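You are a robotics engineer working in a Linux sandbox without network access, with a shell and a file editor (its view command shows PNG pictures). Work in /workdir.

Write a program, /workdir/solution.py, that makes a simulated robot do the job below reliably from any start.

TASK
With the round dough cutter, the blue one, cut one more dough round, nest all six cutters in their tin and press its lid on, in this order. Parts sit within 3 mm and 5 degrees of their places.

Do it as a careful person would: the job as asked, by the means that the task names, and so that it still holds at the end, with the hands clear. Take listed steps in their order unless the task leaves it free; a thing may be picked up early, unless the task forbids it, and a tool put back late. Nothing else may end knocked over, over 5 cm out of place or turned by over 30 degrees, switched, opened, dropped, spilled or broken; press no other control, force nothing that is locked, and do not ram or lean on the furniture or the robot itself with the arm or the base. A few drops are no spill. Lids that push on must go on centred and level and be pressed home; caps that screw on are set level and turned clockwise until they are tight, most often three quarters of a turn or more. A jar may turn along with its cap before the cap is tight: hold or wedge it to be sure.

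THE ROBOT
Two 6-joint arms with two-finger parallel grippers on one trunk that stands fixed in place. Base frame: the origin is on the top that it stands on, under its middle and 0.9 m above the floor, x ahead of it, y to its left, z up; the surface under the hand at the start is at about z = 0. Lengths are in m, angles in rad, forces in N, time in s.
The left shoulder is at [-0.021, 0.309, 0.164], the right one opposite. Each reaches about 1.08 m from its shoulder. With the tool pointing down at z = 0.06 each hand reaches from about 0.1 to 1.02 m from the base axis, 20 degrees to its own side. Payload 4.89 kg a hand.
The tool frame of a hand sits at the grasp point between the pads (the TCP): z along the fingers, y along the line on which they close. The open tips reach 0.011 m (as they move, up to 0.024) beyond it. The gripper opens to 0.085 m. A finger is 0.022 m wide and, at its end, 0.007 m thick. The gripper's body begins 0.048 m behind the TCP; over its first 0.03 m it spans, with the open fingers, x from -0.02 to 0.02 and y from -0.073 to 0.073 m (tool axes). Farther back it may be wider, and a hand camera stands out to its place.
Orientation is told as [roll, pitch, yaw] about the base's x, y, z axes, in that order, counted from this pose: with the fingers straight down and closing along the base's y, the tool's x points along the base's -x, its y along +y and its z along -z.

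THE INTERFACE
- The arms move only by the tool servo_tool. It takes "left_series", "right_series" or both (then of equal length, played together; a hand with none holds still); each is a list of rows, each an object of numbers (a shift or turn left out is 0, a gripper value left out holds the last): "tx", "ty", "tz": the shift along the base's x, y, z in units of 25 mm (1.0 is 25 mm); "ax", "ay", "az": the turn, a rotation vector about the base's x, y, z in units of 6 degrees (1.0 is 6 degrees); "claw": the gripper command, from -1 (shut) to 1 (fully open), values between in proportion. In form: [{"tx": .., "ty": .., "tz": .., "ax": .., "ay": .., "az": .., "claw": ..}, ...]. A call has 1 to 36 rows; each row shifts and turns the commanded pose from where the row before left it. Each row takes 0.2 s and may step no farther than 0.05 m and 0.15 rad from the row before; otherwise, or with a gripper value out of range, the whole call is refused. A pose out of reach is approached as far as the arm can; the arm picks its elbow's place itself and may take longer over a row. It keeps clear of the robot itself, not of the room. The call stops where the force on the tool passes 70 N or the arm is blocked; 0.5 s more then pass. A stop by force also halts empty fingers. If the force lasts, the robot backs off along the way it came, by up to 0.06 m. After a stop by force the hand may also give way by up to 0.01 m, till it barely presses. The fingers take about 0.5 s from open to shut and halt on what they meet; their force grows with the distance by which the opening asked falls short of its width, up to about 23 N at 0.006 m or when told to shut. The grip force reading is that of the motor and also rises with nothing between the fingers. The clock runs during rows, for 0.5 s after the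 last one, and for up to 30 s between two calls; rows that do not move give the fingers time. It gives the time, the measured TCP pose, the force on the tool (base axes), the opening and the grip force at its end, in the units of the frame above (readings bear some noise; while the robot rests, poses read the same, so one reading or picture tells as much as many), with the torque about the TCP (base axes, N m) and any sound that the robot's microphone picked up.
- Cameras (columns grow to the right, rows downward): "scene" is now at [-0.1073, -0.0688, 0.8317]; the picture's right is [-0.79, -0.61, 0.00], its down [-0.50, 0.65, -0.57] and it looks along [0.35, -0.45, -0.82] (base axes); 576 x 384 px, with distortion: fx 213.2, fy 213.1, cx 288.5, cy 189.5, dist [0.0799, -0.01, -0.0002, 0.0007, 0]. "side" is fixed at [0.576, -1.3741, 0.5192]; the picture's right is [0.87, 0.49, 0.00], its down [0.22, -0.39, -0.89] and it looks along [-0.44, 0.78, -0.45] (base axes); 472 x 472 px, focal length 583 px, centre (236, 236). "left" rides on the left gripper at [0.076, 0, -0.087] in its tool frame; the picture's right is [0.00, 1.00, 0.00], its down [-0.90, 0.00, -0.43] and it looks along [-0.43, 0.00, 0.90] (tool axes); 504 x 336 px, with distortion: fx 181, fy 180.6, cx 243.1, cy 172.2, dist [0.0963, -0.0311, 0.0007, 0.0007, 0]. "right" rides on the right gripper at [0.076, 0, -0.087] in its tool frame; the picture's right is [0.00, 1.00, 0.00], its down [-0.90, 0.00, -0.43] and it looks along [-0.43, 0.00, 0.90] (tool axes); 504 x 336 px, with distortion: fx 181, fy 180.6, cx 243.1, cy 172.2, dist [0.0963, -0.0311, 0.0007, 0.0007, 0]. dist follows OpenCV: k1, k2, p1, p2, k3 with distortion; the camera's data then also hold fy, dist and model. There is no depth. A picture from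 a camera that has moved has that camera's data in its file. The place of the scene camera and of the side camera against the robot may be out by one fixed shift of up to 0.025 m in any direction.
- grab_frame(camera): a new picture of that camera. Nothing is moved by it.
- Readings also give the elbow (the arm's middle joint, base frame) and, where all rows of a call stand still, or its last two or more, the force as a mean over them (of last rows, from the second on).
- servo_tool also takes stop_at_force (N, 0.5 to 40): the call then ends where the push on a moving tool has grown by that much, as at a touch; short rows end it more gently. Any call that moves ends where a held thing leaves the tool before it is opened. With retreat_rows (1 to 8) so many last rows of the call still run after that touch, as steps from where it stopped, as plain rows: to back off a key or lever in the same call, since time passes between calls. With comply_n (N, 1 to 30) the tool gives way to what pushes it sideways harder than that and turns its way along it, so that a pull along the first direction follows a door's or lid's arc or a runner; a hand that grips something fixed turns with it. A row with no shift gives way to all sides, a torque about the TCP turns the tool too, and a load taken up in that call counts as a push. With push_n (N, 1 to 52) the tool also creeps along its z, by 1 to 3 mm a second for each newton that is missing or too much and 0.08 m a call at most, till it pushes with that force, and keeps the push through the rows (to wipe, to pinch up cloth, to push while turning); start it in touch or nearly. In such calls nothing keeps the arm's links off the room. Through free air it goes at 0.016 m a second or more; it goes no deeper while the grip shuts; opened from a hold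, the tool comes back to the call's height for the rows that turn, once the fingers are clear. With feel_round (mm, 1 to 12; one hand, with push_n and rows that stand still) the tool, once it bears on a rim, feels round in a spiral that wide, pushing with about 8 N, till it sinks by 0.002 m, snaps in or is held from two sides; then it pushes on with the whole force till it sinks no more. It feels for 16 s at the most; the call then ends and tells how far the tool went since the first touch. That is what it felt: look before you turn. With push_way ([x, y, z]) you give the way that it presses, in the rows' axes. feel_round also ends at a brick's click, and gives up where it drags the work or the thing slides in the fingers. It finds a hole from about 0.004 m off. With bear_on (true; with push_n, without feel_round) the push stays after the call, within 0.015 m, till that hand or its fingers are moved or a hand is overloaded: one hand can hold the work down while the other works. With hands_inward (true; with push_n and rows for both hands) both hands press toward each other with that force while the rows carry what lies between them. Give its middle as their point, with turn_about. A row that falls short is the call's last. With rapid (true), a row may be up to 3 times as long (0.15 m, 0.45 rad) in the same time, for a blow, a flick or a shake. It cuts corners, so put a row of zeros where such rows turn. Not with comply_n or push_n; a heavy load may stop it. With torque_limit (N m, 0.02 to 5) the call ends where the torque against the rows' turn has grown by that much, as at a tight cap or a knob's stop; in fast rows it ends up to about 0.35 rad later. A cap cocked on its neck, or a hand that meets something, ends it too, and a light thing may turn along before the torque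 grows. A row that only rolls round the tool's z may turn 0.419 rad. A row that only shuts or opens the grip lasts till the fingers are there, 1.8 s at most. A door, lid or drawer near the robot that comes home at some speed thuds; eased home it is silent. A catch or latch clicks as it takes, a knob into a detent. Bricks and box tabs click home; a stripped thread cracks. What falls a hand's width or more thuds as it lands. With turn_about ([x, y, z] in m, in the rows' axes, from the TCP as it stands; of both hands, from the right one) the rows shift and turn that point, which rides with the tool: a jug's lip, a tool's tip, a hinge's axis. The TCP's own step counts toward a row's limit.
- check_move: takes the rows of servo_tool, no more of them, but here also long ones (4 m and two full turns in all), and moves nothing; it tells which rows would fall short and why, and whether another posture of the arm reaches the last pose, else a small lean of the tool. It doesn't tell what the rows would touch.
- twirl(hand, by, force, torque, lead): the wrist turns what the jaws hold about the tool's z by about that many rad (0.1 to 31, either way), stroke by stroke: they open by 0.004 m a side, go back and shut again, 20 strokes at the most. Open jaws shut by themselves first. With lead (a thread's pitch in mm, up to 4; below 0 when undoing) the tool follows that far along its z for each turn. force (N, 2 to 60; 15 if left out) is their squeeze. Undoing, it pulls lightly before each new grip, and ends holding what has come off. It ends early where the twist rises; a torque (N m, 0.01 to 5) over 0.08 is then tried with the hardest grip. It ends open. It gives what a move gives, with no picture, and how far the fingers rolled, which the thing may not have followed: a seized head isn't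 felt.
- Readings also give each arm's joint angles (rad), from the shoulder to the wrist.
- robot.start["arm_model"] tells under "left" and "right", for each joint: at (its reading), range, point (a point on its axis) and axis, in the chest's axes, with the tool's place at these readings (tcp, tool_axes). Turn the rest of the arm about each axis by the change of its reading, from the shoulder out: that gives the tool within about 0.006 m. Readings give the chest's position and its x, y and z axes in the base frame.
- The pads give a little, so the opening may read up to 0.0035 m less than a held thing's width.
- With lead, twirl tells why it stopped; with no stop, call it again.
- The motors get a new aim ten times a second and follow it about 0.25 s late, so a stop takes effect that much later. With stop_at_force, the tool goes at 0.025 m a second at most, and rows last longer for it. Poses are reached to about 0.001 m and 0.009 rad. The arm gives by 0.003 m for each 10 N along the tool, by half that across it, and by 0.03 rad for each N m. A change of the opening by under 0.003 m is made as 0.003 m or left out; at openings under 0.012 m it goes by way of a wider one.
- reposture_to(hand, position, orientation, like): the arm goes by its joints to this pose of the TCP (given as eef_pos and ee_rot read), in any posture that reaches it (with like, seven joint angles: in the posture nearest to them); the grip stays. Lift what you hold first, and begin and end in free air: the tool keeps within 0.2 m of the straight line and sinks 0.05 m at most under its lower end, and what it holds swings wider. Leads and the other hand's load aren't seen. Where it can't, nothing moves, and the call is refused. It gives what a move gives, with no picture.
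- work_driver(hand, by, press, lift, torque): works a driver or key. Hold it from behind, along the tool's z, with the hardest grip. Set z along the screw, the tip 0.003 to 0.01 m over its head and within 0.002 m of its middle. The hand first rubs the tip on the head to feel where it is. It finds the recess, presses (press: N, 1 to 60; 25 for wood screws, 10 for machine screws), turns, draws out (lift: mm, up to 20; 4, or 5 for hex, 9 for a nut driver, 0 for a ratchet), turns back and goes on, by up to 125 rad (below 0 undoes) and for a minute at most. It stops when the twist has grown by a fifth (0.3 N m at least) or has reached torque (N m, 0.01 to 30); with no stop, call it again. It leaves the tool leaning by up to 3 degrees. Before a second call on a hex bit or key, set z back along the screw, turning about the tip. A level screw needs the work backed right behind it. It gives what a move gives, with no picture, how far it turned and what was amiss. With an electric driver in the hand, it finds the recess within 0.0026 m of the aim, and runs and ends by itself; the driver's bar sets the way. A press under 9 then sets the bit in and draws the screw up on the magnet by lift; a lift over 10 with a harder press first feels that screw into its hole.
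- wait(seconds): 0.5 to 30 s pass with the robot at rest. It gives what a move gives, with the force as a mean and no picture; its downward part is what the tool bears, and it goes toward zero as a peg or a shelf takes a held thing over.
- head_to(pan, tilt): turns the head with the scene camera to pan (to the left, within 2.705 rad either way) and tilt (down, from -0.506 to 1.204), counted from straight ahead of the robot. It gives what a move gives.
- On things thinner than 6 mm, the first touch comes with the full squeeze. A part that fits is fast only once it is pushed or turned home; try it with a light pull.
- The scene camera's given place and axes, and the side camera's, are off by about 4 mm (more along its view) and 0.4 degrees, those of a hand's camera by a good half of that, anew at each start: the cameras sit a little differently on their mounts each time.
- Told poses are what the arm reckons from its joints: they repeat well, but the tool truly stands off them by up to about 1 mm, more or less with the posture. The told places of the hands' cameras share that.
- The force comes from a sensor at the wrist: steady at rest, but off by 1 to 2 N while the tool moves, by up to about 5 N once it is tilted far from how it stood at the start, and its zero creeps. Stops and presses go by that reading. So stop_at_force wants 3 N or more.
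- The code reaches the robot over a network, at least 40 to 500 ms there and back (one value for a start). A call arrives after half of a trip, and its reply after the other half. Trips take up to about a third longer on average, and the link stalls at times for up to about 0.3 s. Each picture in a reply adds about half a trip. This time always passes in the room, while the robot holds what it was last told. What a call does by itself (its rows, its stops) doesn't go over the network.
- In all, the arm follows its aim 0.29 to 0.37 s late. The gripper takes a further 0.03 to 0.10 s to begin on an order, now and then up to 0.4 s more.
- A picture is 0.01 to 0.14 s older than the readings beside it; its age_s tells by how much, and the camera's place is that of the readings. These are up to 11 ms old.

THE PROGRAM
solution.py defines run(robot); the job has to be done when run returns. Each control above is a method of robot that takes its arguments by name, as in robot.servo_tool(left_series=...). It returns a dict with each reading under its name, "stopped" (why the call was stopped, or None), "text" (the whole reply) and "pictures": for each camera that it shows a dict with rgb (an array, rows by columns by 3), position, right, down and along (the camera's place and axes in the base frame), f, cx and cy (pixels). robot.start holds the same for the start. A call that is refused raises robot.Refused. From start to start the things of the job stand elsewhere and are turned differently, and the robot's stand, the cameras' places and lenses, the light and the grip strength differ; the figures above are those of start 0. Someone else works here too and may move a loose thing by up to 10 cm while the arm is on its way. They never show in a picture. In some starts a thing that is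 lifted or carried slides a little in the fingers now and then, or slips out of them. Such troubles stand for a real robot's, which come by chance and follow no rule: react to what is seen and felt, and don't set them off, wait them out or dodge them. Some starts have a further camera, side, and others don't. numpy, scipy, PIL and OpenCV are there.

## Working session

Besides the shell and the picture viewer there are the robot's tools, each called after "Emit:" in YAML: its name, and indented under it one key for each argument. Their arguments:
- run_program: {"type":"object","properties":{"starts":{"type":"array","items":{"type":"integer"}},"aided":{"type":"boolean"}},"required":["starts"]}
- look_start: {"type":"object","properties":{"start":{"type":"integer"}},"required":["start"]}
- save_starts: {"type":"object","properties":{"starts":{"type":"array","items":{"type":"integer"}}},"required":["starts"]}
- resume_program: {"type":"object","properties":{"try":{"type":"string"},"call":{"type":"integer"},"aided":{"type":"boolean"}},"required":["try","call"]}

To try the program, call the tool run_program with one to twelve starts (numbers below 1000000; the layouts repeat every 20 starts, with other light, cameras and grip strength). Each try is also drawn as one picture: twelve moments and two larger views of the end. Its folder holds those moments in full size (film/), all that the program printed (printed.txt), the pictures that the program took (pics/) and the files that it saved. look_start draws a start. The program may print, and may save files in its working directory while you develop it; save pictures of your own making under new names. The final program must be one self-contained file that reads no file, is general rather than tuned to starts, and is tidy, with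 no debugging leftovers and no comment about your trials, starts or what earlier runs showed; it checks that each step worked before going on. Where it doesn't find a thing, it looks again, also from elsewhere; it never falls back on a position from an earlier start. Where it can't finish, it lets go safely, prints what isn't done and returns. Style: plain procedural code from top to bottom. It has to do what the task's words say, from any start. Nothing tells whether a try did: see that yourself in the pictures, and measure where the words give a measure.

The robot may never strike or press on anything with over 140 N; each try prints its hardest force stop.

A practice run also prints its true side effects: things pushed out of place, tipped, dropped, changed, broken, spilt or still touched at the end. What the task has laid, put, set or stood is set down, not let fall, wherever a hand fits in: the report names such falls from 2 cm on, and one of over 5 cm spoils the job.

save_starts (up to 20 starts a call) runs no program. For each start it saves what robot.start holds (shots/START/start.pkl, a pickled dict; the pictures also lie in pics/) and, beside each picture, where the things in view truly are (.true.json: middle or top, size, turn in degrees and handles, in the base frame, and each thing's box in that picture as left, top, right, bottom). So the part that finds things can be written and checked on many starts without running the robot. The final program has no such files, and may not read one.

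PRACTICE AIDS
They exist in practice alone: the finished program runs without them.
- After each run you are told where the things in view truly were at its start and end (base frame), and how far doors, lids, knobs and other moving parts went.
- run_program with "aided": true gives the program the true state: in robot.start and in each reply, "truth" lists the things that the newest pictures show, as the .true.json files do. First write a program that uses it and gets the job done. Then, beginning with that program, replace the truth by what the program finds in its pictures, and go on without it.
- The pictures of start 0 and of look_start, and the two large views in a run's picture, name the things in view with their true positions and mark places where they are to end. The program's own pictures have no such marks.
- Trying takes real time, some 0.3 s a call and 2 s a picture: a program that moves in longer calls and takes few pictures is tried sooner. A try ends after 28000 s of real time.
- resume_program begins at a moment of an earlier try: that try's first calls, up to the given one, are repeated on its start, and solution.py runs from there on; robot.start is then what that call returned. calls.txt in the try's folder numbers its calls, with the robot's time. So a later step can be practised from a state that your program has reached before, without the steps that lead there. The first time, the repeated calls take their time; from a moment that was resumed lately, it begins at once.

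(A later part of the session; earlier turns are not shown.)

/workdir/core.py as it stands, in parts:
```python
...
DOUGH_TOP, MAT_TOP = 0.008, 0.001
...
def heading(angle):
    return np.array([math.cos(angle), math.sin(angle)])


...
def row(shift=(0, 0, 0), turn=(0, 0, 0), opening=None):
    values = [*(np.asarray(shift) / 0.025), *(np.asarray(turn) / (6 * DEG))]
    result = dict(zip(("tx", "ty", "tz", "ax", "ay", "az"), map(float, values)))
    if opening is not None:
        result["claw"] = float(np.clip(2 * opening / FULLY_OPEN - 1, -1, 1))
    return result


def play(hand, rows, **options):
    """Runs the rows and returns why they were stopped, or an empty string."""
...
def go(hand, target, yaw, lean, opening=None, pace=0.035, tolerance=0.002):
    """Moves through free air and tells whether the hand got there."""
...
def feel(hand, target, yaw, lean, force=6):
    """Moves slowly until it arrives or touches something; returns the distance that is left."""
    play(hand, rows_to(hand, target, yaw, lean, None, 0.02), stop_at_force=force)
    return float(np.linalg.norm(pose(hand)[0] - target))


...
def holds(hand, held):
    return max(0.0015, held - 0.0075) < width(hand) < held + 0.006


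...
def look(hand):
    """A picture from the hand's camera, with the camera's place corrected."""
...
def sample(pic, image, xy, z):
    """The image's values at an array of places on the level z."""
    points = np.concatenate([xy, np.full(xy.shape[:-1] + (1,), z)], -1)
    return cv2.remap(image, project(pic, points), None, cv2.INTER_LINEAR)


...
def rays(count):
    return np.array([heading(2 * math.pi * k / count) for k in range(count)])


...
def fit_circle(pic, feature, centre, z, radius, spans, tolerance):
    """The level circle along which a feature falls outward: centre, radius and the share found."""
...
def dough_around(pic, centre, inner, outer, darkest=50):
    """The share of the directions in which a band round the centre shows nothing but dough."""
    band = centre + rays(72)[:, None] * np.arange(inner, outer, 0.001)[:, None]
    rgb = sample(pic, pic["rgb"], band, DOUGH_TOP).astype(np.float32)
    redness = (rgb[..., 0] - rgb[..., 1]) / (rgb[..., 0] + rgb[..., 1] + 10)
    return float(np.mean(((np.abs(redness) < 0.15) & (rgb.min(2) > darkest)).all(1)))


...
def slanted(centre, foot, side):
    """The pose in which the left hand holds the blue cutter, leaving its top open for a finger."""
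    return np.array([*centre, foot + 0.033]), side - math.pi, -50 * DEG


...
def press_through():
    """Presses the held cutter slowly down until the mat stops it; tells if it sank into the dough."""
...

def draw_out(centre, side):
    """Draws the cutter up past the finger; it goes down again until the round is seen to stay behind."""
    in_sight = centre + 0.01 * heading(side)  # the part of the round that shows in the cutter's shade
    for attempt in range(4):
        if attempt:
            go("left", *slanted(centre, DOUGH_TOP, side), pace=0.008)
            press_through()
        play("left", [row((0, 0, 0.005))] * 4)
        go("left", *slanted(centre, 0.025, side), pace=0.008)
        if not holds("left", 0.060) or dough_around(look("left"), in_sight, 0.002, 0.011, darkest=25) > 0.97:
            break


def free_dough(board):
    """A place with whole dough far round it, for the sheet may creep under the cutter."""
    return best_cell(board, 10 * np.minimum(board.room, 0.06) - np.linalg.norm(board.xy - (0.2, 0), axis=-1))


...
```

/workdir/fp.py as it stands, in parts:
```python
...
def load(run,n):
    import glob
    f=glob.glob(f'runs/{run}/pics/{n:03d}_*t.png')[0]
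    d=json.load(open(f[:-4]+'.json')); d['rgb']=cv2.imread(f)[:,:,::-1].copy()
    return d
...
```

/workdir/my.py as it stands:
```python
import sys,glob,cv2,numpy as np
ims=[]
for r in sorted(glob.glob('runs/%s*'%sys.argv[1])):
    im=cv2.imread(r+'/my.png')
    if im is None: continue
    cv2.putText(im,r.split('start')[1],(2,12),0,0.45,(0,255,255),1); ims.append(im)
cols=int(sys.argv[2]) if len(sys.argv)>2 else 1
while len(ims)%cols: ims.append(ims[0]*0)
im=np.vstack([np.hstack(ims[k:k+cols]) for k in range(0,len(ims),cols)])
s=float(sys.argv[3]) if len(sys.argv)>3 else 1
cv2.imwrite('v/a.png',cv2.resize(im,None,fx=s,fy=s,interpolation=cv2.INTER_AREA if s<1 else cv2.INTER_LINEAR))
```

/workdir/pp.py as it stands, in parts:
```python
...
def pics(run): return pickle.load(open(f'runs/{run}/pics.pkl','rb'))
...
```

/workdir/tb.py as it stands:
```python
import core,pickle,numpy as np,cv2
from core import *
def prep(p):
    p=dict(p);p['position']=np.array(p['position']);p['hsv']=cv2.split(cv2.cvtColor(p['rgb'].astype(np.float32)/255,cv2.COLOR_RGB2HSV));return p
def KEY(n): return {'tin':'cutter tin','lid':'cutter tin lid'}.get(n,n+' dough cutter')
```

Emit:
resume_program:
  try: "072_start512"
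  call: 29
  aided: true

```text
start 512: the program ran to its end; ended at 62 s after 10 calls; force stops 0; side effects: cutter is still touched; picture: runs/073_start512/film.png
truly, at the start (base frame, m): round dough cutter middle [0.302, -0.182, 0.025], turned -83.0 degrees; dough sheet middle [0.389, -0.216, 0.004]; cutter tin middle [0.184, -0.627, 0.022], turned -87.0 degrees; giant dough cutter middle [0.024, -0.712, 0.017], turned 156.0 degrees; wide dough cutter middle [0.173, -0.764, 0.017], turned -91.0 degrees; large dough cutter middle [0.171, -0.874, 0.017], turned -178.0 degrees; small dough cutter middle [0.312, -0.653, 0.017], turned -92.0 degrees; tiny dough cutter middle [0.279, -0.811, 0.017], turned 171.0 degrees; cutter tin lid middle [0.008, -0.928, 0.019], turned 30.0 degrees; kitchen scale middle [0.32, -1.02, 0.009], turned -90.0 degrees; mug middle [0.51, -0.935, 0.048], turned -150.0 degrees; serving plate middle [0.45, -0.78, 0.01], turned -90.0 degrees; kitchen scale tare button middle [0.234, -1.075, 0.019], slid to -0.0 (shut 0.0, open 0.002); silicone baking mat middle [0.45, -0.2, 0.0], its own corners [[0.199, 0.15, 0.0], [0.198, -0.55, 0.0], [0.701, -0.55, 0.0], [0.702, 0.15, 0.0]], 99% lying open; sponge middle [0.515, -1.07, 0.016]; kettle switch middle [0.606, -0.982, 0.038], turned to -0.0 degrees (shut 0.0, open 14.0)
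truly, at the end (base frame, m): round dough cutter middle [0.302, -0.183, 0.048], turned -83.0 degrees; dough sheet middle [0.389, -0.216, 0.005]; cutter tin middle [0.184, -0.627, 0.022], turned -87.0 degrees; giant dough cutter middle [0.024, -0.712, 0.017], turned 156.0 degrees; wide dough cutter middle [0.173, -0.764, 0.017], turned -91.0 degrees; large dough cutter middle [0.171, -0.874, 0.017], turned -178.0 degrees; small dough cutter middle [0.312, -0.653, 0.017], turned -92.0 degrees; tiny dough cutter middle [0.279, -0.811, 0.017], turned 171.0 degrees; cutter tin lid middle [0.008, -0.928, 0.019], turned 30.0 degrees; dough round middle [0.274, -0.254, 0.006]; dough round middle [0.284, -0.314, 0.005]; dough scrap middle [0.252, -0.295, 0.004]; silicone baking mat middle [0.45, -0.2, 0.0], its own corners [[0.199, 0.15, 0.0], [0.198, -0.55, 0.0], [0.701, -0.55, 0.0], [0.702, 0.15, 0.0]], 99% lying open; artificial mandarin plant middle [0.568, -0.468, 0.119], turned -40.0 degrees; rolling pin middle [0.43, 0.24, 0.028], turned 2.0 degrees
truly, parts that move: kitchen scale tare button slides from 0 (shut) to 2 (open) mm: -0 at the start, -0 to -0 on the way, -0 at the end; kettle switch turns from 0 (shut) to 14 (open) degrees: -0 at the start, -0 to -0 on the way, -0 at the end
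wait z22 c[0.389, -0.216] F[-2.1, 1.6, 1.5] | wait2 z22 c[0.389, -0.216] F[-2.3, 1.8, 1.4] | up 7 z9 c[0.389, -0.216] F[-1.4, 1.5, -0.3] | wiggle z9 c[0.389, -0.216] F[-2.7, 1.8, 1.6] | out z9 c[0.389, -0.216] F[-2.7, 1.8, 1.6]
```

Emit:
resume_program:
  try: "066_start441"
  call: 33
  aided: true

```text
start 441: the program ran to its end; ended at 71 s after 10 calls; force stops 0; side effects: cutter is still touched; picture: runs/074_start441/film.png
truly, at the start (base frame, m): round dough cutter middle [0.301, -0.232, 0.025], turned -94.0 degrees; dough sheet middle [0.389, -0.266, 0.004]; cutter tin middle [0.182, -0.681, 0.022], turned -94.0 degrees; giant dough cutter middle [0.025, -0.779, 0.017], turned 158.0 degrees; wide dough cutter middle [0.162, -0.815, 0.017], turned -90.0 degrees; large dough cutter middle [0.277, -0.885, 0.017], turned -29.0 degrees; small dough cutter middle [0.298, -0.722, 0.017], turned -145.0 degrees; tiny dough cutter middle [0.348, -0.653, 0.017], turned 91.0 degrees; cutter tin lid middle [0.055, -0.974, 0.019], turned 114.0 degrees; silicone baking mat middle [0.45, -0.25, 0.0], its own corners [[0.199, 0.1, 0.0], [0.198, -0.6, 0.0], [0.701, -0.6, 0.0], [0.702, 0.1, 0.0]], 99% lying open; rolling pin middle [0.43, 0.19, 0.028], turned 2.0 degrees; serving plate middle [0.45, -0.83, 0.01], turned -90.0 degrees; mug middle [0.51, -0.985, 0.048], turned -150.0 degrees; kitchen scale middle [0.32, -1.07, 0.009], turned -90.0 degrees; measuring jug middle [0.64, -0.815, 0.073], turned -120.0 degrees; oil dish middle [0.79, 0.04, 0.023], turned -90.0 degrees
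truly, at the end (base frame, m): round dough cutter middle [0.374, -0.183, 0.049], turned -113.0 degrees; dough sheet middle [0.393, -0.266, 0.005]; cutter tin middle [0.182, -0.681, 0.022], turned -94.0 degrees; giant dough cutter middle [0.025, -0.779, 0.017], turned 158.0 degrees; wide dough cutter middle [0.162, -0.815, 0.017], turned -90.0 degrees; large dough cutter middle [0.277, -0.885, 0.017], turned -29.0 degrees; small dough cutter middle [0.298, -0.722, 0.017], turned -145.0 degrees; tiny dough cutter middle [0.348, -0.653, 0.017], turned 91.0 degrees; cutter tin lid middle [0.055, -0.974, 0.019], turned 114.0 degrees; silicone baking mat middle [0.451, -0.251, 0.0], its own corners [[0.201, 0.096, 0.0], [0.198, -0.598, 0.0], [0.701, -0.6, 0.0], [0.701, 0.099, 0.0]], 99% lying open; dough round middle [0.276, -0.303, 0.006]; dough round middle [0.285, -0.363, 0.005]; dough scrap middle [0.254, -0.344, 0.004]; artificial mandarin plant middle [0.568, -0.518, 0.119], turned -40.0 degrees; rolling pin middle [0.43, 0.19, 0.028], turned 2.0 degrees
wait z23 c[0.393, -0.266] F[-0.3, 0.5, -2.2] | wait2 z23 c[0.393, -0.266] F[-0.3, 0.4, -2.3] | up 7 z16 c[0.393, -0.266] F[-0.1, 0.5, -3.0] | wiggle z16 c[0.393, -0.266] F[0.0, 0.9, -1.6] | out z9 c[0.393, -0.266] F[-0.3, 1.2, -1.5]
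```

Emit:
resume_program:
  try: "070_start467"
  call: 152
  aided: true

```text
start 467: the program ran to its end; ended at 300 s after 10 calls; force stops 0; side effects: cutter is still touched; picture: runs/075_start467/film.png
truly, at the start (base frame, m): round dough cutter middle [0.302, -0.232, 0.025], turned -83.0 degrees; dough sheet middle [0.389, -0.266, 0.004]; cutter tin middle [0.188, -0.675, 0.022], turned -90.0 degrees; giant dough cutter middle [0.005, -0.733, 0.017], turned 117.0 degrees; wide dough cutter middle [0.162, -0.815, 0.017], turned -90.0 degrees; large dough cutter middle [0.284, -0.851, 0.017], turned 1.0 degrees; small dough cutter middle [0.29, -0.757, 0.017], turned -69.0 degrees; tiny dough cutter middle [0.369, -0.684, 0.017], turned 156.0 degrees; cutter tin lid middle [0.055, -1.062, 0.019], turned -73.0 degrees; serving plate middle [0.45, -0.83, 0.01], turned -90.0 degrees; mug middle [0.51, -0.985, 0.048], turned -150.0 degrees; kitchen scale middle [0.32, -1.07, 0.009], turned -90.0 degrees; silicone baking mat middle [0.45, -0.25, 0.0], its own corners [[0.199, 0.1, 0.0], [0.199, -0.6, 0.0], [0.702, -0.6, 0.0], [0.702, 0.1, 0.0]], 99% lying open; rolling pin middle [0.43, 0.19, 0.028], turned 2.0 degrees; kitchen scale tare button middle [0.234, -1.125, 0.019], slid to -0.0 (shut 0.0, open 0.002); measuring jug middle [0.64, -0.815, 0.073], turned -120.0 degrees
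truly, at the end (base frame, m): round dough cutter middle [0.449, -0.267, 0.048], turned -104.0 degrees; dough sheet middle [0.389, -0.266, 0.005]; cutter tin middle [0.188, -0.675, 0.022], turned -90.0 degrees; giant dough cutter middle [0.005, -0.733, 0.017], turned 117.0 degrees; wide dough cutter middle [0.162, -0.815, 0.017], turned -90.0 degrees; large dough cutter middle [0.284, -0.851, 0.017], turned 1.0 degrees; small dough cutter middle [0.29, -0.757, 0.017], turned -69.0 degrees; tiny dough cutter middle [0.369, -0.684, 0.017], turned 156.0 degrees; cutter tin lid middle [0.055, -1.062, 0.019], turned -73.0 degrees; silicone baking mat middle [0.45, -0.25, 0.0], its own corners [[0.199, 0.1, 0.0], [0.198, -0.6, 0.0], [0.702, -0.6, 0.0], [0.701, 0.1, 0.0]], 99% lying open; dough round middle [0.284, -0.364, 0.005]; dough round middle [0.274, -0.304, 0.006]; dough scrap middle [0.252, -0.345, 0.004]; artificial mandarin plant middle [0.569, -0.517, 0.119], turned -40.0 degrees
truly, parts that move: kitchen scale tare button slides from 0 (shut) to 2 (open) mm: -0 at the start, -0 to -0 on the way, -0 at the end
wait z22 c[0.389, -0.266] F[0.3, 0.0, 1.6] | wait2 z22 c[0.389, -0.266] F[0.4, -0.2, 1.5] | up 6 z10 c[0.389, -0.266] F[1.0, 0.4, 1.0] | wiggle z9 c[0.389, -0.266] F[0.4, -0.2, 2.6] | out z9 c[0.389, -0.266] F[0.7, 0.0, 2.9]
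```

```bash
cd /workdir; python3 my.py "07[345]" 1 1.3
```

```text
(no output)
```

View /workdir/v/a.png

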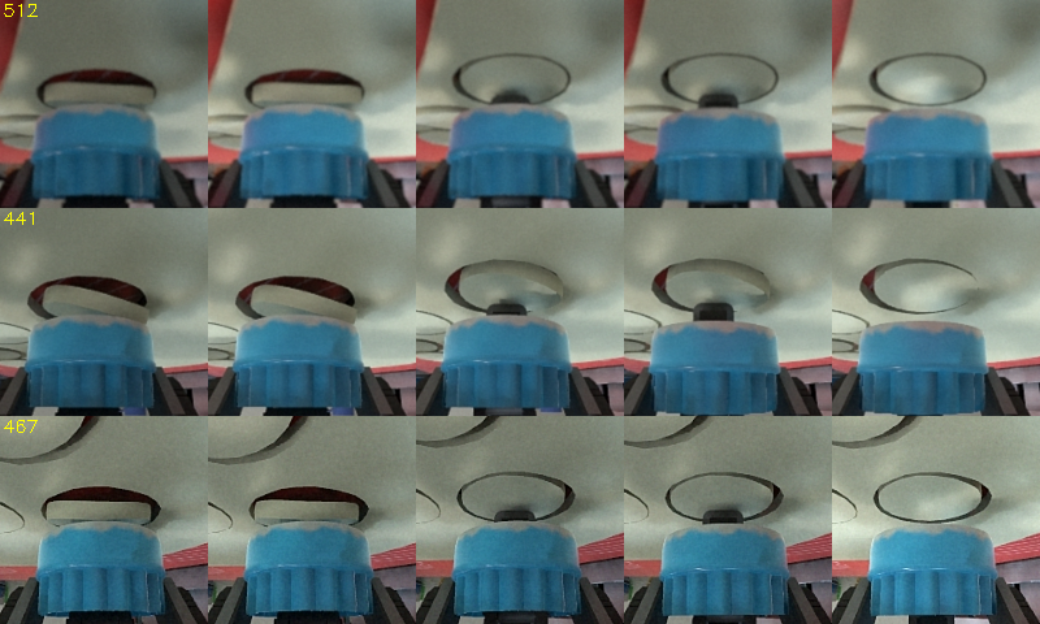

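```bash
cd /workdir; python3 - <<'E'
s=open('core.py').read()
old=s[s.index('def draw_out('):s.index('def free_dough')]
new='''def draw_out(centre, side):
    """Draws the cutter up past the finger; it goes down again until the round is seen to stay behind."""
    in_sight = centre + 0.01 * heading(side)  # the part of the round that shows in the cutter's shade
    for attempt in range(4):
        if attempt > 0:
            feel("left", *slanted(centre, DOUGH_TOP + 0.004, side), force=4)
        if attempt > 1:  # only as a last resort, for it may cut into the round
            press_through()
        play("left", [row((0, 0, 0.005))] * 4)
        feel("left", *slanted(centre, 0.032, side), force=5)
        if not holds("left", 0.060) or dough_around(look("left"), in_sight, 0.002, 0.011, darkest=25) > 0.97:
            break
    go("left", *slanted(centre, 0.025, side), pace=0.008)


'''
s=s.replace(old,new)
open('core.py','w').write(s)
E
cat > ew.py <<'E'
import glob,json,cv2,numpy as np,pickle,re
from tb import *
def inner(pic,found):
    green=pic['rgb'][...,1].astype(np.float32)/255
    groove=(green<0.8*cv2.morphologyEx(green,cv2.MORPH_CLOSE,np.ones((7,7)))).astype(np.float32)
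    band=found+rays(72)[:,None]*np.arange(0.004,0.021,0.0005)[:,None]
    return float(np.mean(sample(pic,groove,band,DOUGH_TOP).max(1)>0.5))
res=[]
for r in sorted(glob.glob('runs/0[56][0-9]*')+glob.glob('runs/07[12]*')):
    f=sorted(glob.glob(r+'/pics/*left.png'))
    if len(f)<8 or r.startswith('runs/067'): continue
    d=json.load(open(f[-1][:-4]+'.json')); d['rgb']=cv2.imread(f[-1])[:,:,::-1].copy()
    if d['position'][2]>0.25 or d['along'][2]>-0.9: continue
    pic=prep(d); c=np.array(d['position'][:2]); green=pic['rgb'][...,1].astype(np.float32)/255
    found,radius,share=fit_circle(pic,green,c,DOUGH_TOP,0.029,(0.007,0.004,0.003),0.0012)
    res.append((inner(pic,found),r[5:],round(radius,4),round(share,2)))
P=[]
for r in sorted(glob.glob('runs/070*')):
    L=[l for l in open(r+'/log.txt') if 'fit_circle' in l and '0.0290 0.0012' in l]; Q=pickle.load(open(r+'/pics.pkl','rb'))
    for l in L:
        p=Q[int(re.search(r' p(\d+)\]',l).group(1))-1]; pic=prep(p['pic']); c=np.array(pic['position'][:2]); green=pic['rgb'][...,1].astype(np.float32)/255
        found,radius,share=fit_circle(pic,green,c,DOUGH_TOP,0.029,(0.007,0.004,0.003),0.0012); res.append((inner(pic,found),r[5:],round(radius,4),round(share,2)))
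res.sort(reverse=True); print(len(res)); print([(round(a,2),*b) for a,*b in res[:10]])
E
python3 ew.py
```

```text
104
[(0.08, '072_start512', np.float64(0.0267), 0.83), (0.01, '069_start474', np.float64(0.0278), 0.61), (0.0, '072_start519', np.float64(0.0259), 1.0), (0.0, '072_start518', np.float64(0.0262), 1.0), (0.0, '072_start517', np.float64(0.0266), 1.0), (0.0, '072_start516', np.float64(0.0269), 1.0), (0.0, '072_start515', np.float64(0.0263), 1.0), (0.0, '072_start514', np.float64(0.0265), 1.0), (0.0, '072_start513', np.float64(0.0267), 1.0), (0.0, '072_start511', np.float64(0.0258), 1.0)]
```

```bash
cd /workdir && wc -l core.py && md5sum core.py core_v6.py solution.py && diff core_v6.py core.py; cat ew.py
```

```text
960 core.py
f8e82e128e4e6cd76182e195933ffd4b  core.py
b48d627ba67840e69701742849ea28ad  core_v6.py
ce3f1326f7b193f30047b2f544be2f0c  solution.py
589,590c589,591
<         if attempt:
<             go("left", *slanted(centre, DOUGH_TOP, side), pace=0.008)
---
>         if attempt > 0:
>             feel("left", *slanted(centre, DOUGH_TOP + 0.004, side), force=4)
>         if attempt > 1:  # only as a last resort, for it may cut into the round
593c594
<         go("left", *slanted(centre, 0.025, side), pace=0.008)
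---
>         feel("left", *slanted(centre, 0.032, side), force=5)
595a597
>     go("left", *slanted(centre, 0.025, side), pace=0.008)
import glob,json,cv2,numpy as np,pickle,re
from tb import *
def inner(pic,found):
    green=pic['rgb'][...,1].astype(np.float32)/255
    groove=(green<0.8*cv2.morphologyEx(green,cv2.MORPH_CLOSE,np.ones((7,7)))).astype(np.float32)
    band=found+rays(72)[:,None]*np.arange(0.004,0.021,0.0005)[:,None]
    return float(np.mean(sample(pic,groove,band,DOUGH_TOP).max(1)>0.5))
res=[]
for r in sorted(glob.glob('runs/0[56][0-9]*')+glob.glob('runs/07[12]*')):
    f=sorted(glob.glob(r+'/pics/*left.png'))
    if len(f)<8 or r.startswith('runs/067'): continue
    d=json.load(open(f[-1][:-4]+'.json')); d['rgb']=cv2.imread(f[-1])[:,:,::-1].copy()
    if d['position'][2]>0.25 or d['along'][2]>-0.9: continue
    pic=prep(d); c=np.array(d['position'][:2]); green=pic['rgb'][...,1].astype(np.float32)/255
    found,radius,share=fit_circle(pic,green,c,DOUGH_TOP,0.029,(0.007,0.004,0.003),0.0012)
    res.append((inner(pic,found),r[5:],round(radius,4),round(share,2)))
P=[]
for r in sorted(glob.glob('runs/070*')):
    L=[l for l in open(r+'/log.txt') if 'fit_circle' in l and '0.0290 0.0012' in l]; Q=pickle.load(open(r+'/pics.pkl','rb'))
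    for l in L:
        p=Q[int(re.search(r' p(\d+)\]',l).group(1))-1]; pic=prep(p['pic']); c=np.array(pic['position'][:2]); green=pic['rgb'][...,1].astype(np.float32)/255
        found,radius,share=fit_circle(pic,green,c,DOUGH_TOP,0.029,(0.007,0.004,0.003),0.0012); res.append((inner(pic,found),r[5:],round(radius,4),round(share,2)))
res.sort(reverse=True); print(len(res)); print([(round(a,2),*b) for a,*b in res[:10]])
```

```bash
cd /workdir && sed -n 1,520p core.py
```

```text
"""Cut one dough round with the blue cutter, nest the six cutters in their tin, press its lid on."""
import math
from types import SimpleNamespace

import cv2
import numpy as np
from scipy.spatial.transform import Rotation as Rot

DEG = math.pi / 180

# ---------------------------------------------------------------- the robot and the things

BASE = {"left": np.array([0.06, 0.42]), "right": np.array([0.06, -0.42])}  # first joint axes
CAMERA_OFFSET = np.array([-0.076, 0, 0.087])  # from the TCP, for a hand that points down
FULLY_OPEN = 0.085

HEIGHT = 0.034  # of every cutter: a plain lower half and a narrower, fluted upper half
TIN_R, TIN_TOP, TIN_FLOOR = 0.0605, 0.043, 0.004
LID_R, LID_TOP, LID_SEAT, LID_HUE, KNOB_WIDTH = 0.0655, 0.010, 0.034, 207, 0.0275
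DOUGH_TOP, MAT_TOP = 0.008, 0.001
CARRY = 0.06  # height of a carried thing's foot: over the tin's rim even if it slides in the fingers
LOW, HIGH = 0.075, 0.29  # heights of the TCP for a close look and for a survey
GRID = 0.002  # cell size of plan views

# In the order of nesting. hold: height of the fingertips over the foot; held: opening when
# gripped; release: height of the fingertips when it is let go in the tin. The two widest are
# pinched by their wall. Only the two smallest leave room for fingers between them and the next.
CUTTERS = {
    "giant": SimpleNamespace(r=0.0555, hue=262, span=28, hold=0.022, held=0.0035, release=0.0445),
    "wide": SimpleNamespace(r=0.0475, hue=122, span=38, hold=0.021, held=0.0035, release=0.0395),
    "tiny": SimpleNamespace(r=0.0165, hue=20, span=12, hold=0.010, held=0.032, release=0.0145),
    "small": SimpleNamespace(r=0.0235, hue=44, span=13, hold=0.012, held=0.046, release=0.0165),
    "round": SimpleNamespace(r=0.0305, hue=205, span=28, hold=0.021, held=0.056, release=0.0395),
    "large": SimpleNamespace(r=0.0395, hue=336, span=15, hold=0.021, held=0.074, release=0.0395),
}

# Places from which a hand camera surveys the part of the counter that its arm reaches.
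LOOKOUTS = {"left": list(np.array([(0.36, -0.27), (0.32, -0.12), (0.45, -0.15), (0.33, -0.37)])),
            "right": list(np.array([(0.17, -0.78), (0.02, -0.74), (0.3, -0.56), (0.12, -1), (0.33, -0.85), (0.33, -0.3)]))}

now = SimpleNamespace()  # what is known at the moment; run() sets it up


class GiveUp(Exception):
    """The job cannot be finished; the message tells why."""


# ---------------------------------------------------------------- moving

def rotation(yaw, lean):
    return Rot.from_euler("ZY", [yaw, lean])


def wrap(angle):
    return (angle + math.pi) % (2 * math.pi) - math.pi


def heading(angle):
    return np.array([math.cos(angle), math.sin(angle)])


def polar(hand, point):
    """Azimuth and distance of a point from that arm's first joint."""
    x, y = np.asarray(point)[:2] - BASE[hand]
    return math.atan2(y, x), math.hypot(x, y)


def pose(hand):
    return np.array(now.reply[hand + "_eef_pos"]), Rot.from_euler("xyz", now.reply[hand + "_ee_rot"])


def width(hand):
    return now.reply[hand + "_width"]


def tip_reach(opening):
    """How far the fingertips stand beyond the TCP at this opening."""
    return math.sqrt(0.0575 ** 2 - (opening / 2 - 0.0057) ** 2) - 0.033


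def tcp_for(xy, z, yaw, lean, opening):
    """The TCP that puts the point between the fingertips at xy, z."""
    return np.array([*xy, z]) + rotation(yaw, lean).apply([0, 0, tip_reach(opening)])


def lean_for(*points):
    """Close to its own base, the right hand reaches the counter only if it leans outward."""
    nearest = min(polar("right", p)[1] for p in points)
    return float(np.clip((0.25 - nearest) * 250, 0, 25)) * DEG


def row(shift=(0, 0, 0), turn=(0, 0, 0), opening=None):
    values = [*(np.asarray(shift) / 0.025), *(np.asarray(turn) / (6 * DEG))]
    result = dict(zip(("tx", "ty", "tz", "ax", "ay", "az"), map(float, values)))
    if opening is not None:
        result["claw"] = float(np.clip(2 * opening / FULLY_OPEN - 1, -1, 1))
    return result


def play(hand, rows, **options):
    """Runs the rows and returns why they were stopped, or an empty string."""
    for first in range(0, len(rows), 36):
        now.reply = now.robot.servo_tool(**{hand + "_series": rows[first:first + 36]}, **options)
        if now.reply["stopped"]:
            if "left the tool" in now.reply["stopped"]:
                print(f"A thing slipped out of the {hand} hand.")
            return now.reply["stopped"]
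    return ""


def rows_to(hand, target, yaw, lean, opening, pace):
    """Rows from the measured pose to the target, on an arc round the arm's base."""
    place, turn = pose(hand)
    yaw_now, lean_now, _ = turn.as_euler("ZYX")
    (azimuth_now, distance_now), (azimuth, distance) = polar(hand, place), polar(hand, target)
    first = np.array([azimuth_now, distance_now, place[2], wrap(yaw_now - azimuth_now), lean_now])
    change = np.array([azimuth, distance, target[2], wrap(yaw - azimuth), lean]) - first
    length = math.hypot(change[0] * max(distance, distance_now), change[1], change[2])
    count = max(1, math.ceil(length / pace), math.ceil(math.hypot(change[0] + change[3], change[4]) / pace / 3.5))
    rows = []
    for k in range(1, count + 1):
        a, d, z, relative_yaw, tilt = first + change * k / count
        next_place, next_turn = np.array([*(BASE[hand] + d * heading(a)), z]), rotation(a + relative_yaw, tilt)
        rows.append(row(next_place - place, (next_turn * turn.inv()).as_rotvec(), opening))
        place, turn = next_place, next_turn
    return rows


def go(hand, target, yaw, lean, opening=None, pace=0.035, tolerance=0.002):
    """Moves through free air and tells whether the hand got there."""
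    for _ in range(4):
        stopped = play(hand, rows_to(hand, target, yaw, lean, opening, pace))
        place, turn = pose(hand)
        miss = np.linalg.norm(place - target) + max(0, (turn * rotation(yaw, lean).inv()).magnitude() - 0.02)
        if miss < tolerance or (stopped and "left the tool" not in stopped):
            break
    return miss < max(tolerance, 0.003)


def reaches(hand, target, yaw, lean):
    answer = now.robot.check_move(**{hand + "_series": rows_to(hand, target, yaw, lean, None, 0.1)})
    return "fall short" not in answer["text"]


def feel(hand, target, yaw, lean, force=6):
    """Moves slowly until it arrives or touches something; returns the distance that is left."""
    play(hand, rows_to(hand, target, yaw, lean, None, 0.02), stop_at_force=force)
    return float(np.linalg.norm(pose(hand)[0] - target))


def rise(hand, z):
    """Straight up to at least this height of the TCP."""
    place, turn = pose(hand)
    yaw, lean, _ = turn.as_euler("ZYX")
    return place[2] > z - 0.002 or go(hand, np.array([*place[:2], z]), yaw, lean, pace=0.02)


def grip(hand, opening):
    play(hand, [row(opening=opening), row()])


def holds(hand, held):
    return max(0.0015, held - 0.0075) < width(hand) < held + 0.006


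def park(hand):
    """Out of the other arm's way. This also turns the right shoulder away from the mat."""
    azimuth = -135 * DEG if hand == "right" else -50 * DEG
    rise(hand, 0.12)
    go(hand, np.array([*(BASE[hand] + 0.45 * heading(azimuth)), 0.3]), azimuth, 0, tolerance=0.02)


# ---------------------------------------------------------------- seeing

def look(hand):
    """A picture from the hand's camera, with the camera's place corrected."""
    pic = dict(now.robot.grab_frame(camera=hand)["pictures"][hand])
    pic["position"] = np.array(pic["position"]) + pose(hand)[1].apply(now.camera_shift[hand])
    pic["hsv"] = cv2.split(cv2.cvtColor(pic["rgb"].astype(np.float32) / 255, cv2.COLOR_RGB2HSV))
    now.picture = pic
    return pic


def project(pic, points):
    """Pixels of base-frame points; those that the lens cannot show land outside the picture."""
    p = (points - pic["position"]) @ np.array([pic["right"], pic["down"], pic["along"]]).T
    depth = np.maximum(p[..., 2], 1e-4)
    x, y = p[..., 0] / depth, p[..., 1] / depth
    k1, k2, p1, p2, k3 = pic.get("dist", np.zeros(5))
    rr = x * x + y * y
    gain = 1 + rr * (k1 + rr * (k2 + rr * k3))
    u = pic["f"] * (x * gain + 2 * p1 * x * y + p2 * (rr + 2 * x * x)) + pic["cx"]
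    v = pic.get("fy", pic["f"]) * (y * gain + p1 * (rr + 2 * y * y) + 2 * p2 * x * y) + pic["cy"]
    return np.where((rr < 3)[..., None], np.stack([u, v], -1), -99).astype(np.float32)


def sample(pic, image, xy, z):
    """The image's values at an array of places on the level z."""
    points = np.concatenate([xy, np.full(xy.shape[:-1] + (1,), z)], -1)
    return cv2.remap(image, project(pic, points), None, cv2.INTER_LINEAR)


def grid(centre, half):
    steps = np.arange(-round(half / GRID), round(half / GRID) + 1) * GRID
    return np.stack(np.meshgrid(centre[0] + steps, centre[1] + steps, indexing="ij"), -1)


def rays(count):
    return np.array([heading(2 * math.pi * k / count) for k in range(count)])


def ramp(x, low, high):
    return np.clip((x - low) / (high - low), 0, 1).astype(np.float32)


def hue_window(pic, hue, span):
    return ramp(np.abs((pic["hsv"][0] - hue + 180) % 360 - 180), span + 4, span - 4)


def hue_mask(pic, hue, span):
    _, s, v = pic["hsv"]
    return hue_window(pic, hue, span) * ramp(s, 0.2, 0.35) * ramp(s * v, 0.06, 0.12)


def colour_mask(pic, name):
    if name == "lid":
        return hue_mask(pic, LID_HUE, 20)
    mask = hue_mask(pic, CUTTERS[name].hue, CUTTERS[name].span)
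    if name != "round":
        return mask
    red, _, blue = cv2.split(pic["rgb"].astype(np.float32))  # on the red mat its thin wall is only pale lilac
    blueness = (blue - red) / (blue + red + 40)
    ground = cv2.morphologyEx(blueness, cv2.MORPH_OPEN, np.ones((15, 15)))
    return np.maximum(mask, ramp(blueness, -0.04, 0.04) * ramp(blueness - ground, 0.07, 0.16))


def whiteness(pic):
    return pic["rgb"].min(2).astype(np.float32) / 255


def band_mean(plan, inner, outer):
    """Mean of a plan view over a ring-shaped band round each of its cells."""
    r = np.linalg.norm(grid((0, 0), outer + GRID), axis=-1)
    kernel = ramp(r, inner - GRID / 2, inner + GRID / 2) * ramp(r, outer + GRID / 2, outer - GRID / 2)
    return cv2.filter2D(plan, -1, kernel / kernel.sum(), borderType=cv2.BORDER_CONSTANT)


def cutter_scores(pic, name, xy):
    """An upright cutter has its colour all round at three levels, and none beyond or within its wall.

    From straight above the wall may mirror the ground, so the top edge alone counts too."""
    mask, r = colour_mask(pic, name), CUTTERS[name].r
    levels = ((0.008, r - 0.001), (0.017, r - 0.001), (0.031, r - 0.004))
    plans = [sample(pic, mask, xy, z) for z, _ in levels]
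    wall = np.mean([band_mean(plan, r - 0.001, r + 0.001) for plan, (_, r) in zip(plans, levels)], 0)
    edge = band_mean(sample(pic, cv2.dilate(mask, np.ones((3, 3))), xy, HEIGHT), r - 0.0045, r - 0.0025)
    filled = band_mean(plans[1], -GRID, 0.006) if r > 0.025 else 0
    return np.maximum(wall, 0.55 * edge + 0.45 * wall) - band_mean(np.min(plans, 0), r + 0.005, r + 0.012) - 0.5 * filled


def lid_scores(pic, xy):
    plan = sample(pic, colour_mask(pic, "lid"), xy, LID_TOP)
    return band_mean(plan, 0.035, LID_R - 0.003) - band_mean(plan, LID_R + 0.005, LID_R + 0.012)


def tin_scores(pic, xy):
    """The tin has a bright rim all round that falls off outward, and is not blue inside."""
    white = cv2.dilate(whiteness(pic), np.ones((3, 3)))
    plan = np.log(sample(pic, white, xy, TIN_TOP) + 0.15)
    seen = cv2.erode(sample(pic, np.ones_like(white), xy, TIN_TOP), np.ones((5, 5)))
    gx, gy = cv2.Sobel(plan, -1, 0, 1, scale=0.25), cv2.Sobel(plan, -1, 1, 0, scale=0.25)
    score = np.zeros_like(plan)
    for u in rays(48):
        fall = ramp(-(gx * u[0] + gy * u[1]) - np.abs(gx * u[1] - gy * u[0]), 0.05, 0.25) * seen
        shift = np.round(u * (TIN_R + 0.001) / GRID).astype(int)
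        score += np.roll(cv2.dilate(fall, np.ones((3, 3))), -shift, (0, 1)) / 48
    blue = sample(pic, colour_mask(pic, "lid"), xy, TIN_TOP)
    return cv2.blur(score, (3, 3)) - band_mean(blue, 0.02, TIN_R - 0.01)


def spot(pic, name, near, within):
    """The likeliest place of a thing near a point, and a score that goes up to 1."""
    xy = grid(near, within + 0.08)
    if name == "tin":
        scores = tin_scores(pic, xy)
    elif name == "lid":
        scores = lid_scores(pic, xy)
    else:
        scores = cutter_scores(pic, name, xy)
    if name == "tiny":  # the lid's wooden knob has its size and nearly its colour
        scores -= cv2.dilate(ramp(lid_scores(pic, xy), 0.3, 0.7), np.ones((15, 15)))
    scores[np.linalg.norm(xy - near, axis=-1) > within] = -1
    best = np.unravel_index(np.argmax(scores), scores.shape)
    return xy[best], float(scores[best])


def shows(pic, name, centre, z):
    """Whether a cutter's colour is seen all round its wall at this place and level."""
    return sample(pic, colour_mask(pic, name), centre + (CUTTERS[name].r - 0.004) * rays(36)[None], z).mean() > 0.6


def fit_circle(pic, feature, centre, z, radius, spans, tolerance):
    """The level circle along which a feature falls outward: centre, radius and the share found."""
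    outward, centre = rays(180), np.array(centre, float)
    basis = np.c_[outward, np.ones(len(outward))]
    for span in spans:
        r = radius + np.arange(-span - 0.001, span + 0.001, 0.0002)
        profiles = sample(pic, feature, centre + outward[:, None] * r[:, None], z)
        fall = -np.diff(cv2.GaussianBlur(profiles, (0, 0), 3, sigmaY=0.1), axis=1)[:, 4:-4]
        edge = r[4 + fall.argmax(1)] + 0.0001
        clear = fall.max(1) > max(0.002, 0.2 * np.median(fall.max(1)))
        fit = np.array([0, 0, np.median(edge)])
        for scale in (4, 3, 2, 1.5, 1.5, 1.5):
            weight = clear * np.maximum(0, 1 - ((edge - basis @ fit) / (scale * tolerance)) ** 2)
            fit = np.linalg.lstsq(basis * weight[:, None], edge * weight, rcond=None)[0]
        share = float(np.mean(clear & (np.abs(edge - basis @ fit) < tolerance)))
        if share < 0.2:
            break
        centre, radius = centre + fit[:2], fit[2]
    return centre, radius, share


def measure(pic, name, near):
    """The exact centre of a thing that stands upright under the camera, else None."""
    if name == "tin":
        feature, z, radius, tolerance = whiteness(pic), TIN_TOP, TIN_R, 0.001
    elif name == "lid":
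        feature, z, radius, tolerance = colour_mask(pic, name), LID_TOP, LID_R + 0.001, 0.001
    else:
        feature, z, radius, tolerance = colour_mask(pic, name), HEIGHT, CUTTERS[name].r * 0.955, 0.002
    fits = [fit_circle(pic, feature, start, z, radius, (0.004, 0.003, 0.003), tolerance)
            for start in (near, *(near + 0.004 * rays(6)))]
    centre, found, share = max(fits, key=lambda fit: fit[2])
    return centre if share > 0.6 and abs(found - radius) < 0.001 + 0.07 * radius else None


def nest_offset(pic, name, tin):
    """How far a cutter that stands on the tin's floor is off the tin's middle, else None."""
    cutter, top = CUTTERS[name], HEIGHT + TIN_FLOOR
    h, s, v = pic["hsv"]
    brightness = 1.6 if name == "giant" else 0.6  # the tin's wall mirrors the giant's colour
    feature = (v * (brightness + s * np.cos((h - cutter.hue) * DEG))).astype(np.float32)
    colour = hue_window(pic, cutter.hue, 48 if cutter.r > 0.03 else 25) * ramp(s, 0.1, 0.2)
    least_step = 0.22 if name in ("small", "round") else 0  # the bare floor can have their hues, but no edge
    near = spot(pic, name, tin, 0.045 - cutter.r)[0] if cutter.r < 0.035 else tin
    radius, best_share, offset = cutter.r - 0.003, 0.75, None
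    for start, span in ((tin, 0.003), (near, 0.003), (near, 0.005)):
        centre, found, share = fit_circle(pic, feature, start, top, radius, (span, 0.003, 0.003), 0.002)
        wall, beyond = (centre + (found + outward) * rays(72)[None] for outward in (-0.001, 0.0015))
        inside, outside = sample(pic, feature, wall, top), sample(pic, feature, beyond, top)
        distinct = sample(pic, colour, wall, top).mean() > 0.15 and np.median(inside - outside) > least_step * inside.mean()
        on_floor = abs(found - radius - 0.0005) < 0.0015 + 0.03 * radius
        if share > best_share and distinct and on_floor:
            best_share, offset = share, centre - tin
    return offset


# ---------------------------------------------------------------- finding things

def view_yaw(hand, xy):
    """The hand keeps away from the right arm's base and from what stands farther back."""
    if hand == "left":
        return 0.0
    azimuth, distance = polar(hand, xy)
    return azimuth - 90 * DEG if distance > 0.27 else azimuth


def hover(hand, xy, z=LOW, yaw=None):
    """Puts the hand's camera straight over xy, travelling on the higher level, and takes a picture."""
    yaw, lean = view_yaw(hand, xy) if yaw is None else yaw, 15 * DEG
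    over = xy - rotation(yaw, lean).apply(CAMERA_OFFSET)[:2]
    rise(hand, z)
    if pose(hand)[0][2] > z + 0.1:
        go(hand, np.array([*over, HIGH]), yaw, lean, FULLY_OPEN, tolerance=0.02)
    go(hand, np.array([*over, z]), yaw, lean, FULLY_OPEN, tolerance=0.004)
    return look(hand)


def examine(hand, name, near, yaw=None):
    """Follows a thing from where it was last seen until it stands still. Its exact centre, or None."""
    for _ in range(4):
        found, score = spot(hover(hand, near, yaw=yaw), name, near, 0.13)
        distance = np.linalg.norm(found - near)
        if score < (0.3 if distance < 0.03 else 0.6):
            break
        centre = measure(now.picture, name, found) if distance < 0.015 else None
        if centre is not None and np.linalg.norm(centre - near) < 0.007:
            again = measure(look(hand), name, centre)
            if again is not None and np.linalg.norm(again - centre) < 0.001:
                return (centre + again) / 2
        near = found if centre is None else centre
    return None


def beside(hand, point):
    """A place from which a survey picture shows the point's thing a little from the side."""
    azimuth, distance = polar(hand, point)
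    return point + (0.12 if distance < 0.42 else -0.12) * heading(azimuth)


def find(hand, name):
    """The exact centre of an upright thing: at its last place, else wherever a survey shows it."""
    last = now.places.get(name)
    centre = None if last is None else examine(hand, name, last)
    for lookout in ([] if last is None else [beside(hand, last)]) + LOOKOUTS[hand]:
        if centre is not None:
            break
        found, score = spot(hover(hand, lookout, HIGH), name, lookout, 0.3)
        if 0.45 < score < 0.78:
            found, score = spot(hover(hand, beside(hand, found), HIGH), name, found, 0.015)
        if score > 0.62:
            centre = examine(hand, name, found)
    if centre is not None:
        now.places[name] = centre
    return centre


def survey():
    """Rough places of the tin, the lid and the cutters, from high up."""
    best = {name: 0.55 for name in ("tin", "lid", *CUTTERS) if name not in now.places}
    for lookout in LOOKOUTS["right"]:
        pic = hover("right", lookout, HIGH)
        for name in best:
            found, score = spot(pic, name, lookout, 0.3)
            if score > best[name]:
                now.places[name], best[name] = found, score
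        if min(best.values()) > 0.7:
            break


def calibrate_camera(hand, name, turn):
    """Looks at a thing that was just found from another side: the camera's mounting error turns along."""
    centre, first_turn = now.places[name], pose(hand)[1]
    other = examine(hand, name, centre, view_yaw(hand, centre) + turn)
    again = examine(hand, name, centre)
    if other is None or again is None or np.linalg.norm(again - centre) > 0.0015:
        return False
    error = np.linalg.solve(np.eye(2) - rotation(turn, 0).as_matrix()[:2, :2], other - centre)
    if np.linalg.norm(error) > 0.008:
        return False
    now.camera_shift[hand] = now.camera_shift[hand] + first_turn.inv().apply([*error, 0])
    now.places[name] = centre + error
    return True


def calibrate_right_camera():
    for name in ("lid", "large", "wide", "lid"):
        centre = find("right", name)
        if centre is not None and polar("right", centre)[1] > 0.3 and calibrate_camera("right", name, math.pi):
            return
    raise GiveUp("the right hand's camera could not be checked")


# ---------------------------------------------------------------- cutting

def clearance(mask):
    return cv2.distanceTransform(mask.astype(np.uint8), cv2.DIST_L2, cv2.DIST_MASK_PRECISE) * GRID


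def opened(mask, radius):
    """The part of a mask that discs of this radius cover."""
    return clearance(clearance(mask) < radius) <= radius


def map_board():
    """A plan of the mat: room on whole dough, room on bare mat, and distance from cut rounds."""
    for lookout in LOOKOUTS["left"]:
        pic = hover("left", lookout, HIGH)
        xy = grid(lookout, 0.42)
        rgb = pic["rgb"].astype(np.float32)
        redness = sample(pic, (rgb[..., 0] - rgb[..., 1]) / (rgb[..., 0] + rgb[..., 1] + 10), xy, DOUGH_TOP)
        light = sample(pic, rgb.min(2), xy, DOUGH_TOP)
        red = (redness > 0.15) & (sample(pic, hue_window(pic, 0, 14), xy, DOUGH_TOP) > 0.5)
        _, labels, stats, _ = cv2.connectedComponentsWithStats(opened(~opened(~red, 0.008), 0.01).astype(np.uint8))
        bare = (labels > 0) & (stats[labels, cv2.CC_STAT_AREA] * GRID ** 2 > 0.008)
        if not bare.any():
            continue
        mat = cv2.fillConvexPoly(np.zeros(bare.shape, np.uint8), cv2.convexHull(cv2.findNonZero(bare.astype(np.uint8))), 1) > 0
        groove = light < 0.85 * cv2.morphologyEx(light, cv2.MORPH_CLOSE, np.ones((5, 5)))
        blue = sample(pic, colour_mask(pic, "round"), xy, DOUGH_TOP) > 0.3
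        pale = mat & (redness < 0.15) & (light > 60) & ~groove & ~blue
        room = clearance(pale)
        if room.max() > 0.045:
            lumps = opened(pale, 0.02) & ~opened(pale, 0.036)
            place, score = spot(pic, "round", lookout, 0.3)
            if score > 0.55:
                now.places["round"] = place
            return SimpleNamespace(xy=xy, pale=pale, room=room, bare=clearance(bare), from_lumps=clearance(~opened(lumps, 0.01)))
    raise GiveUp("no dough was found")


def at(board, plan, point):
    i, j = np.clip(np.round((point - board.xy[0, 0]) / GRID).astype(int), 0, len(plan) - 1)
    return plan[i, j]


def best_cell(board, merit):
    return board.xy[np.unravel_index(np.argmax(merit), merit.shape)]


def dough_around(pic, centre, inner, outer, darkest=50):
    """The share of the directions in which a band round the centre shows nothing but dough."""
    band = centre + rays(72)[:, None] * np.arange(inner, outer, 0.001)[:, None]
    rgb = sample(pic, pic["rgb"], band, DOUGH_TOP).astype(np.float32)
    redness = (rgb[..., 0] - rgb[..., 1]) / (rgb[..., 0] + rgb[..., 1] + 10)
    return float(np.mean(((np.abs(redness) < 0.15) & (rgb.min(2) > darkest)).all(1)))


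def side_for(board, centre, sides=(90, 100, 80, 110, 70, 120, 60, 50, 40)):
    """The side from which the left hand reaches the place, and neither hand meets an older round."""
    def merit(side):
        camera, far_finger = centre + 0.115 * heading(side), centre - 0.1 * heading(side)
        return min(0.03, at(board, board.from_lumps, camera), at(board, board.from_lumps, far_finger))
    choices = sorted((degrees * DEG for degrees in sides), key=merit, reverse=True)
    return next((side for side in choices if reaches("left", *slanted(centre, 0, side))), choices[0])


def slanted(centre, foot, side):
    """The pose in which the left hand holds the blue cutter, leaving its top open for a finger."""
    return np.array([*centre, foot + 0.033]), side - math.pi, -50 * DEG
```

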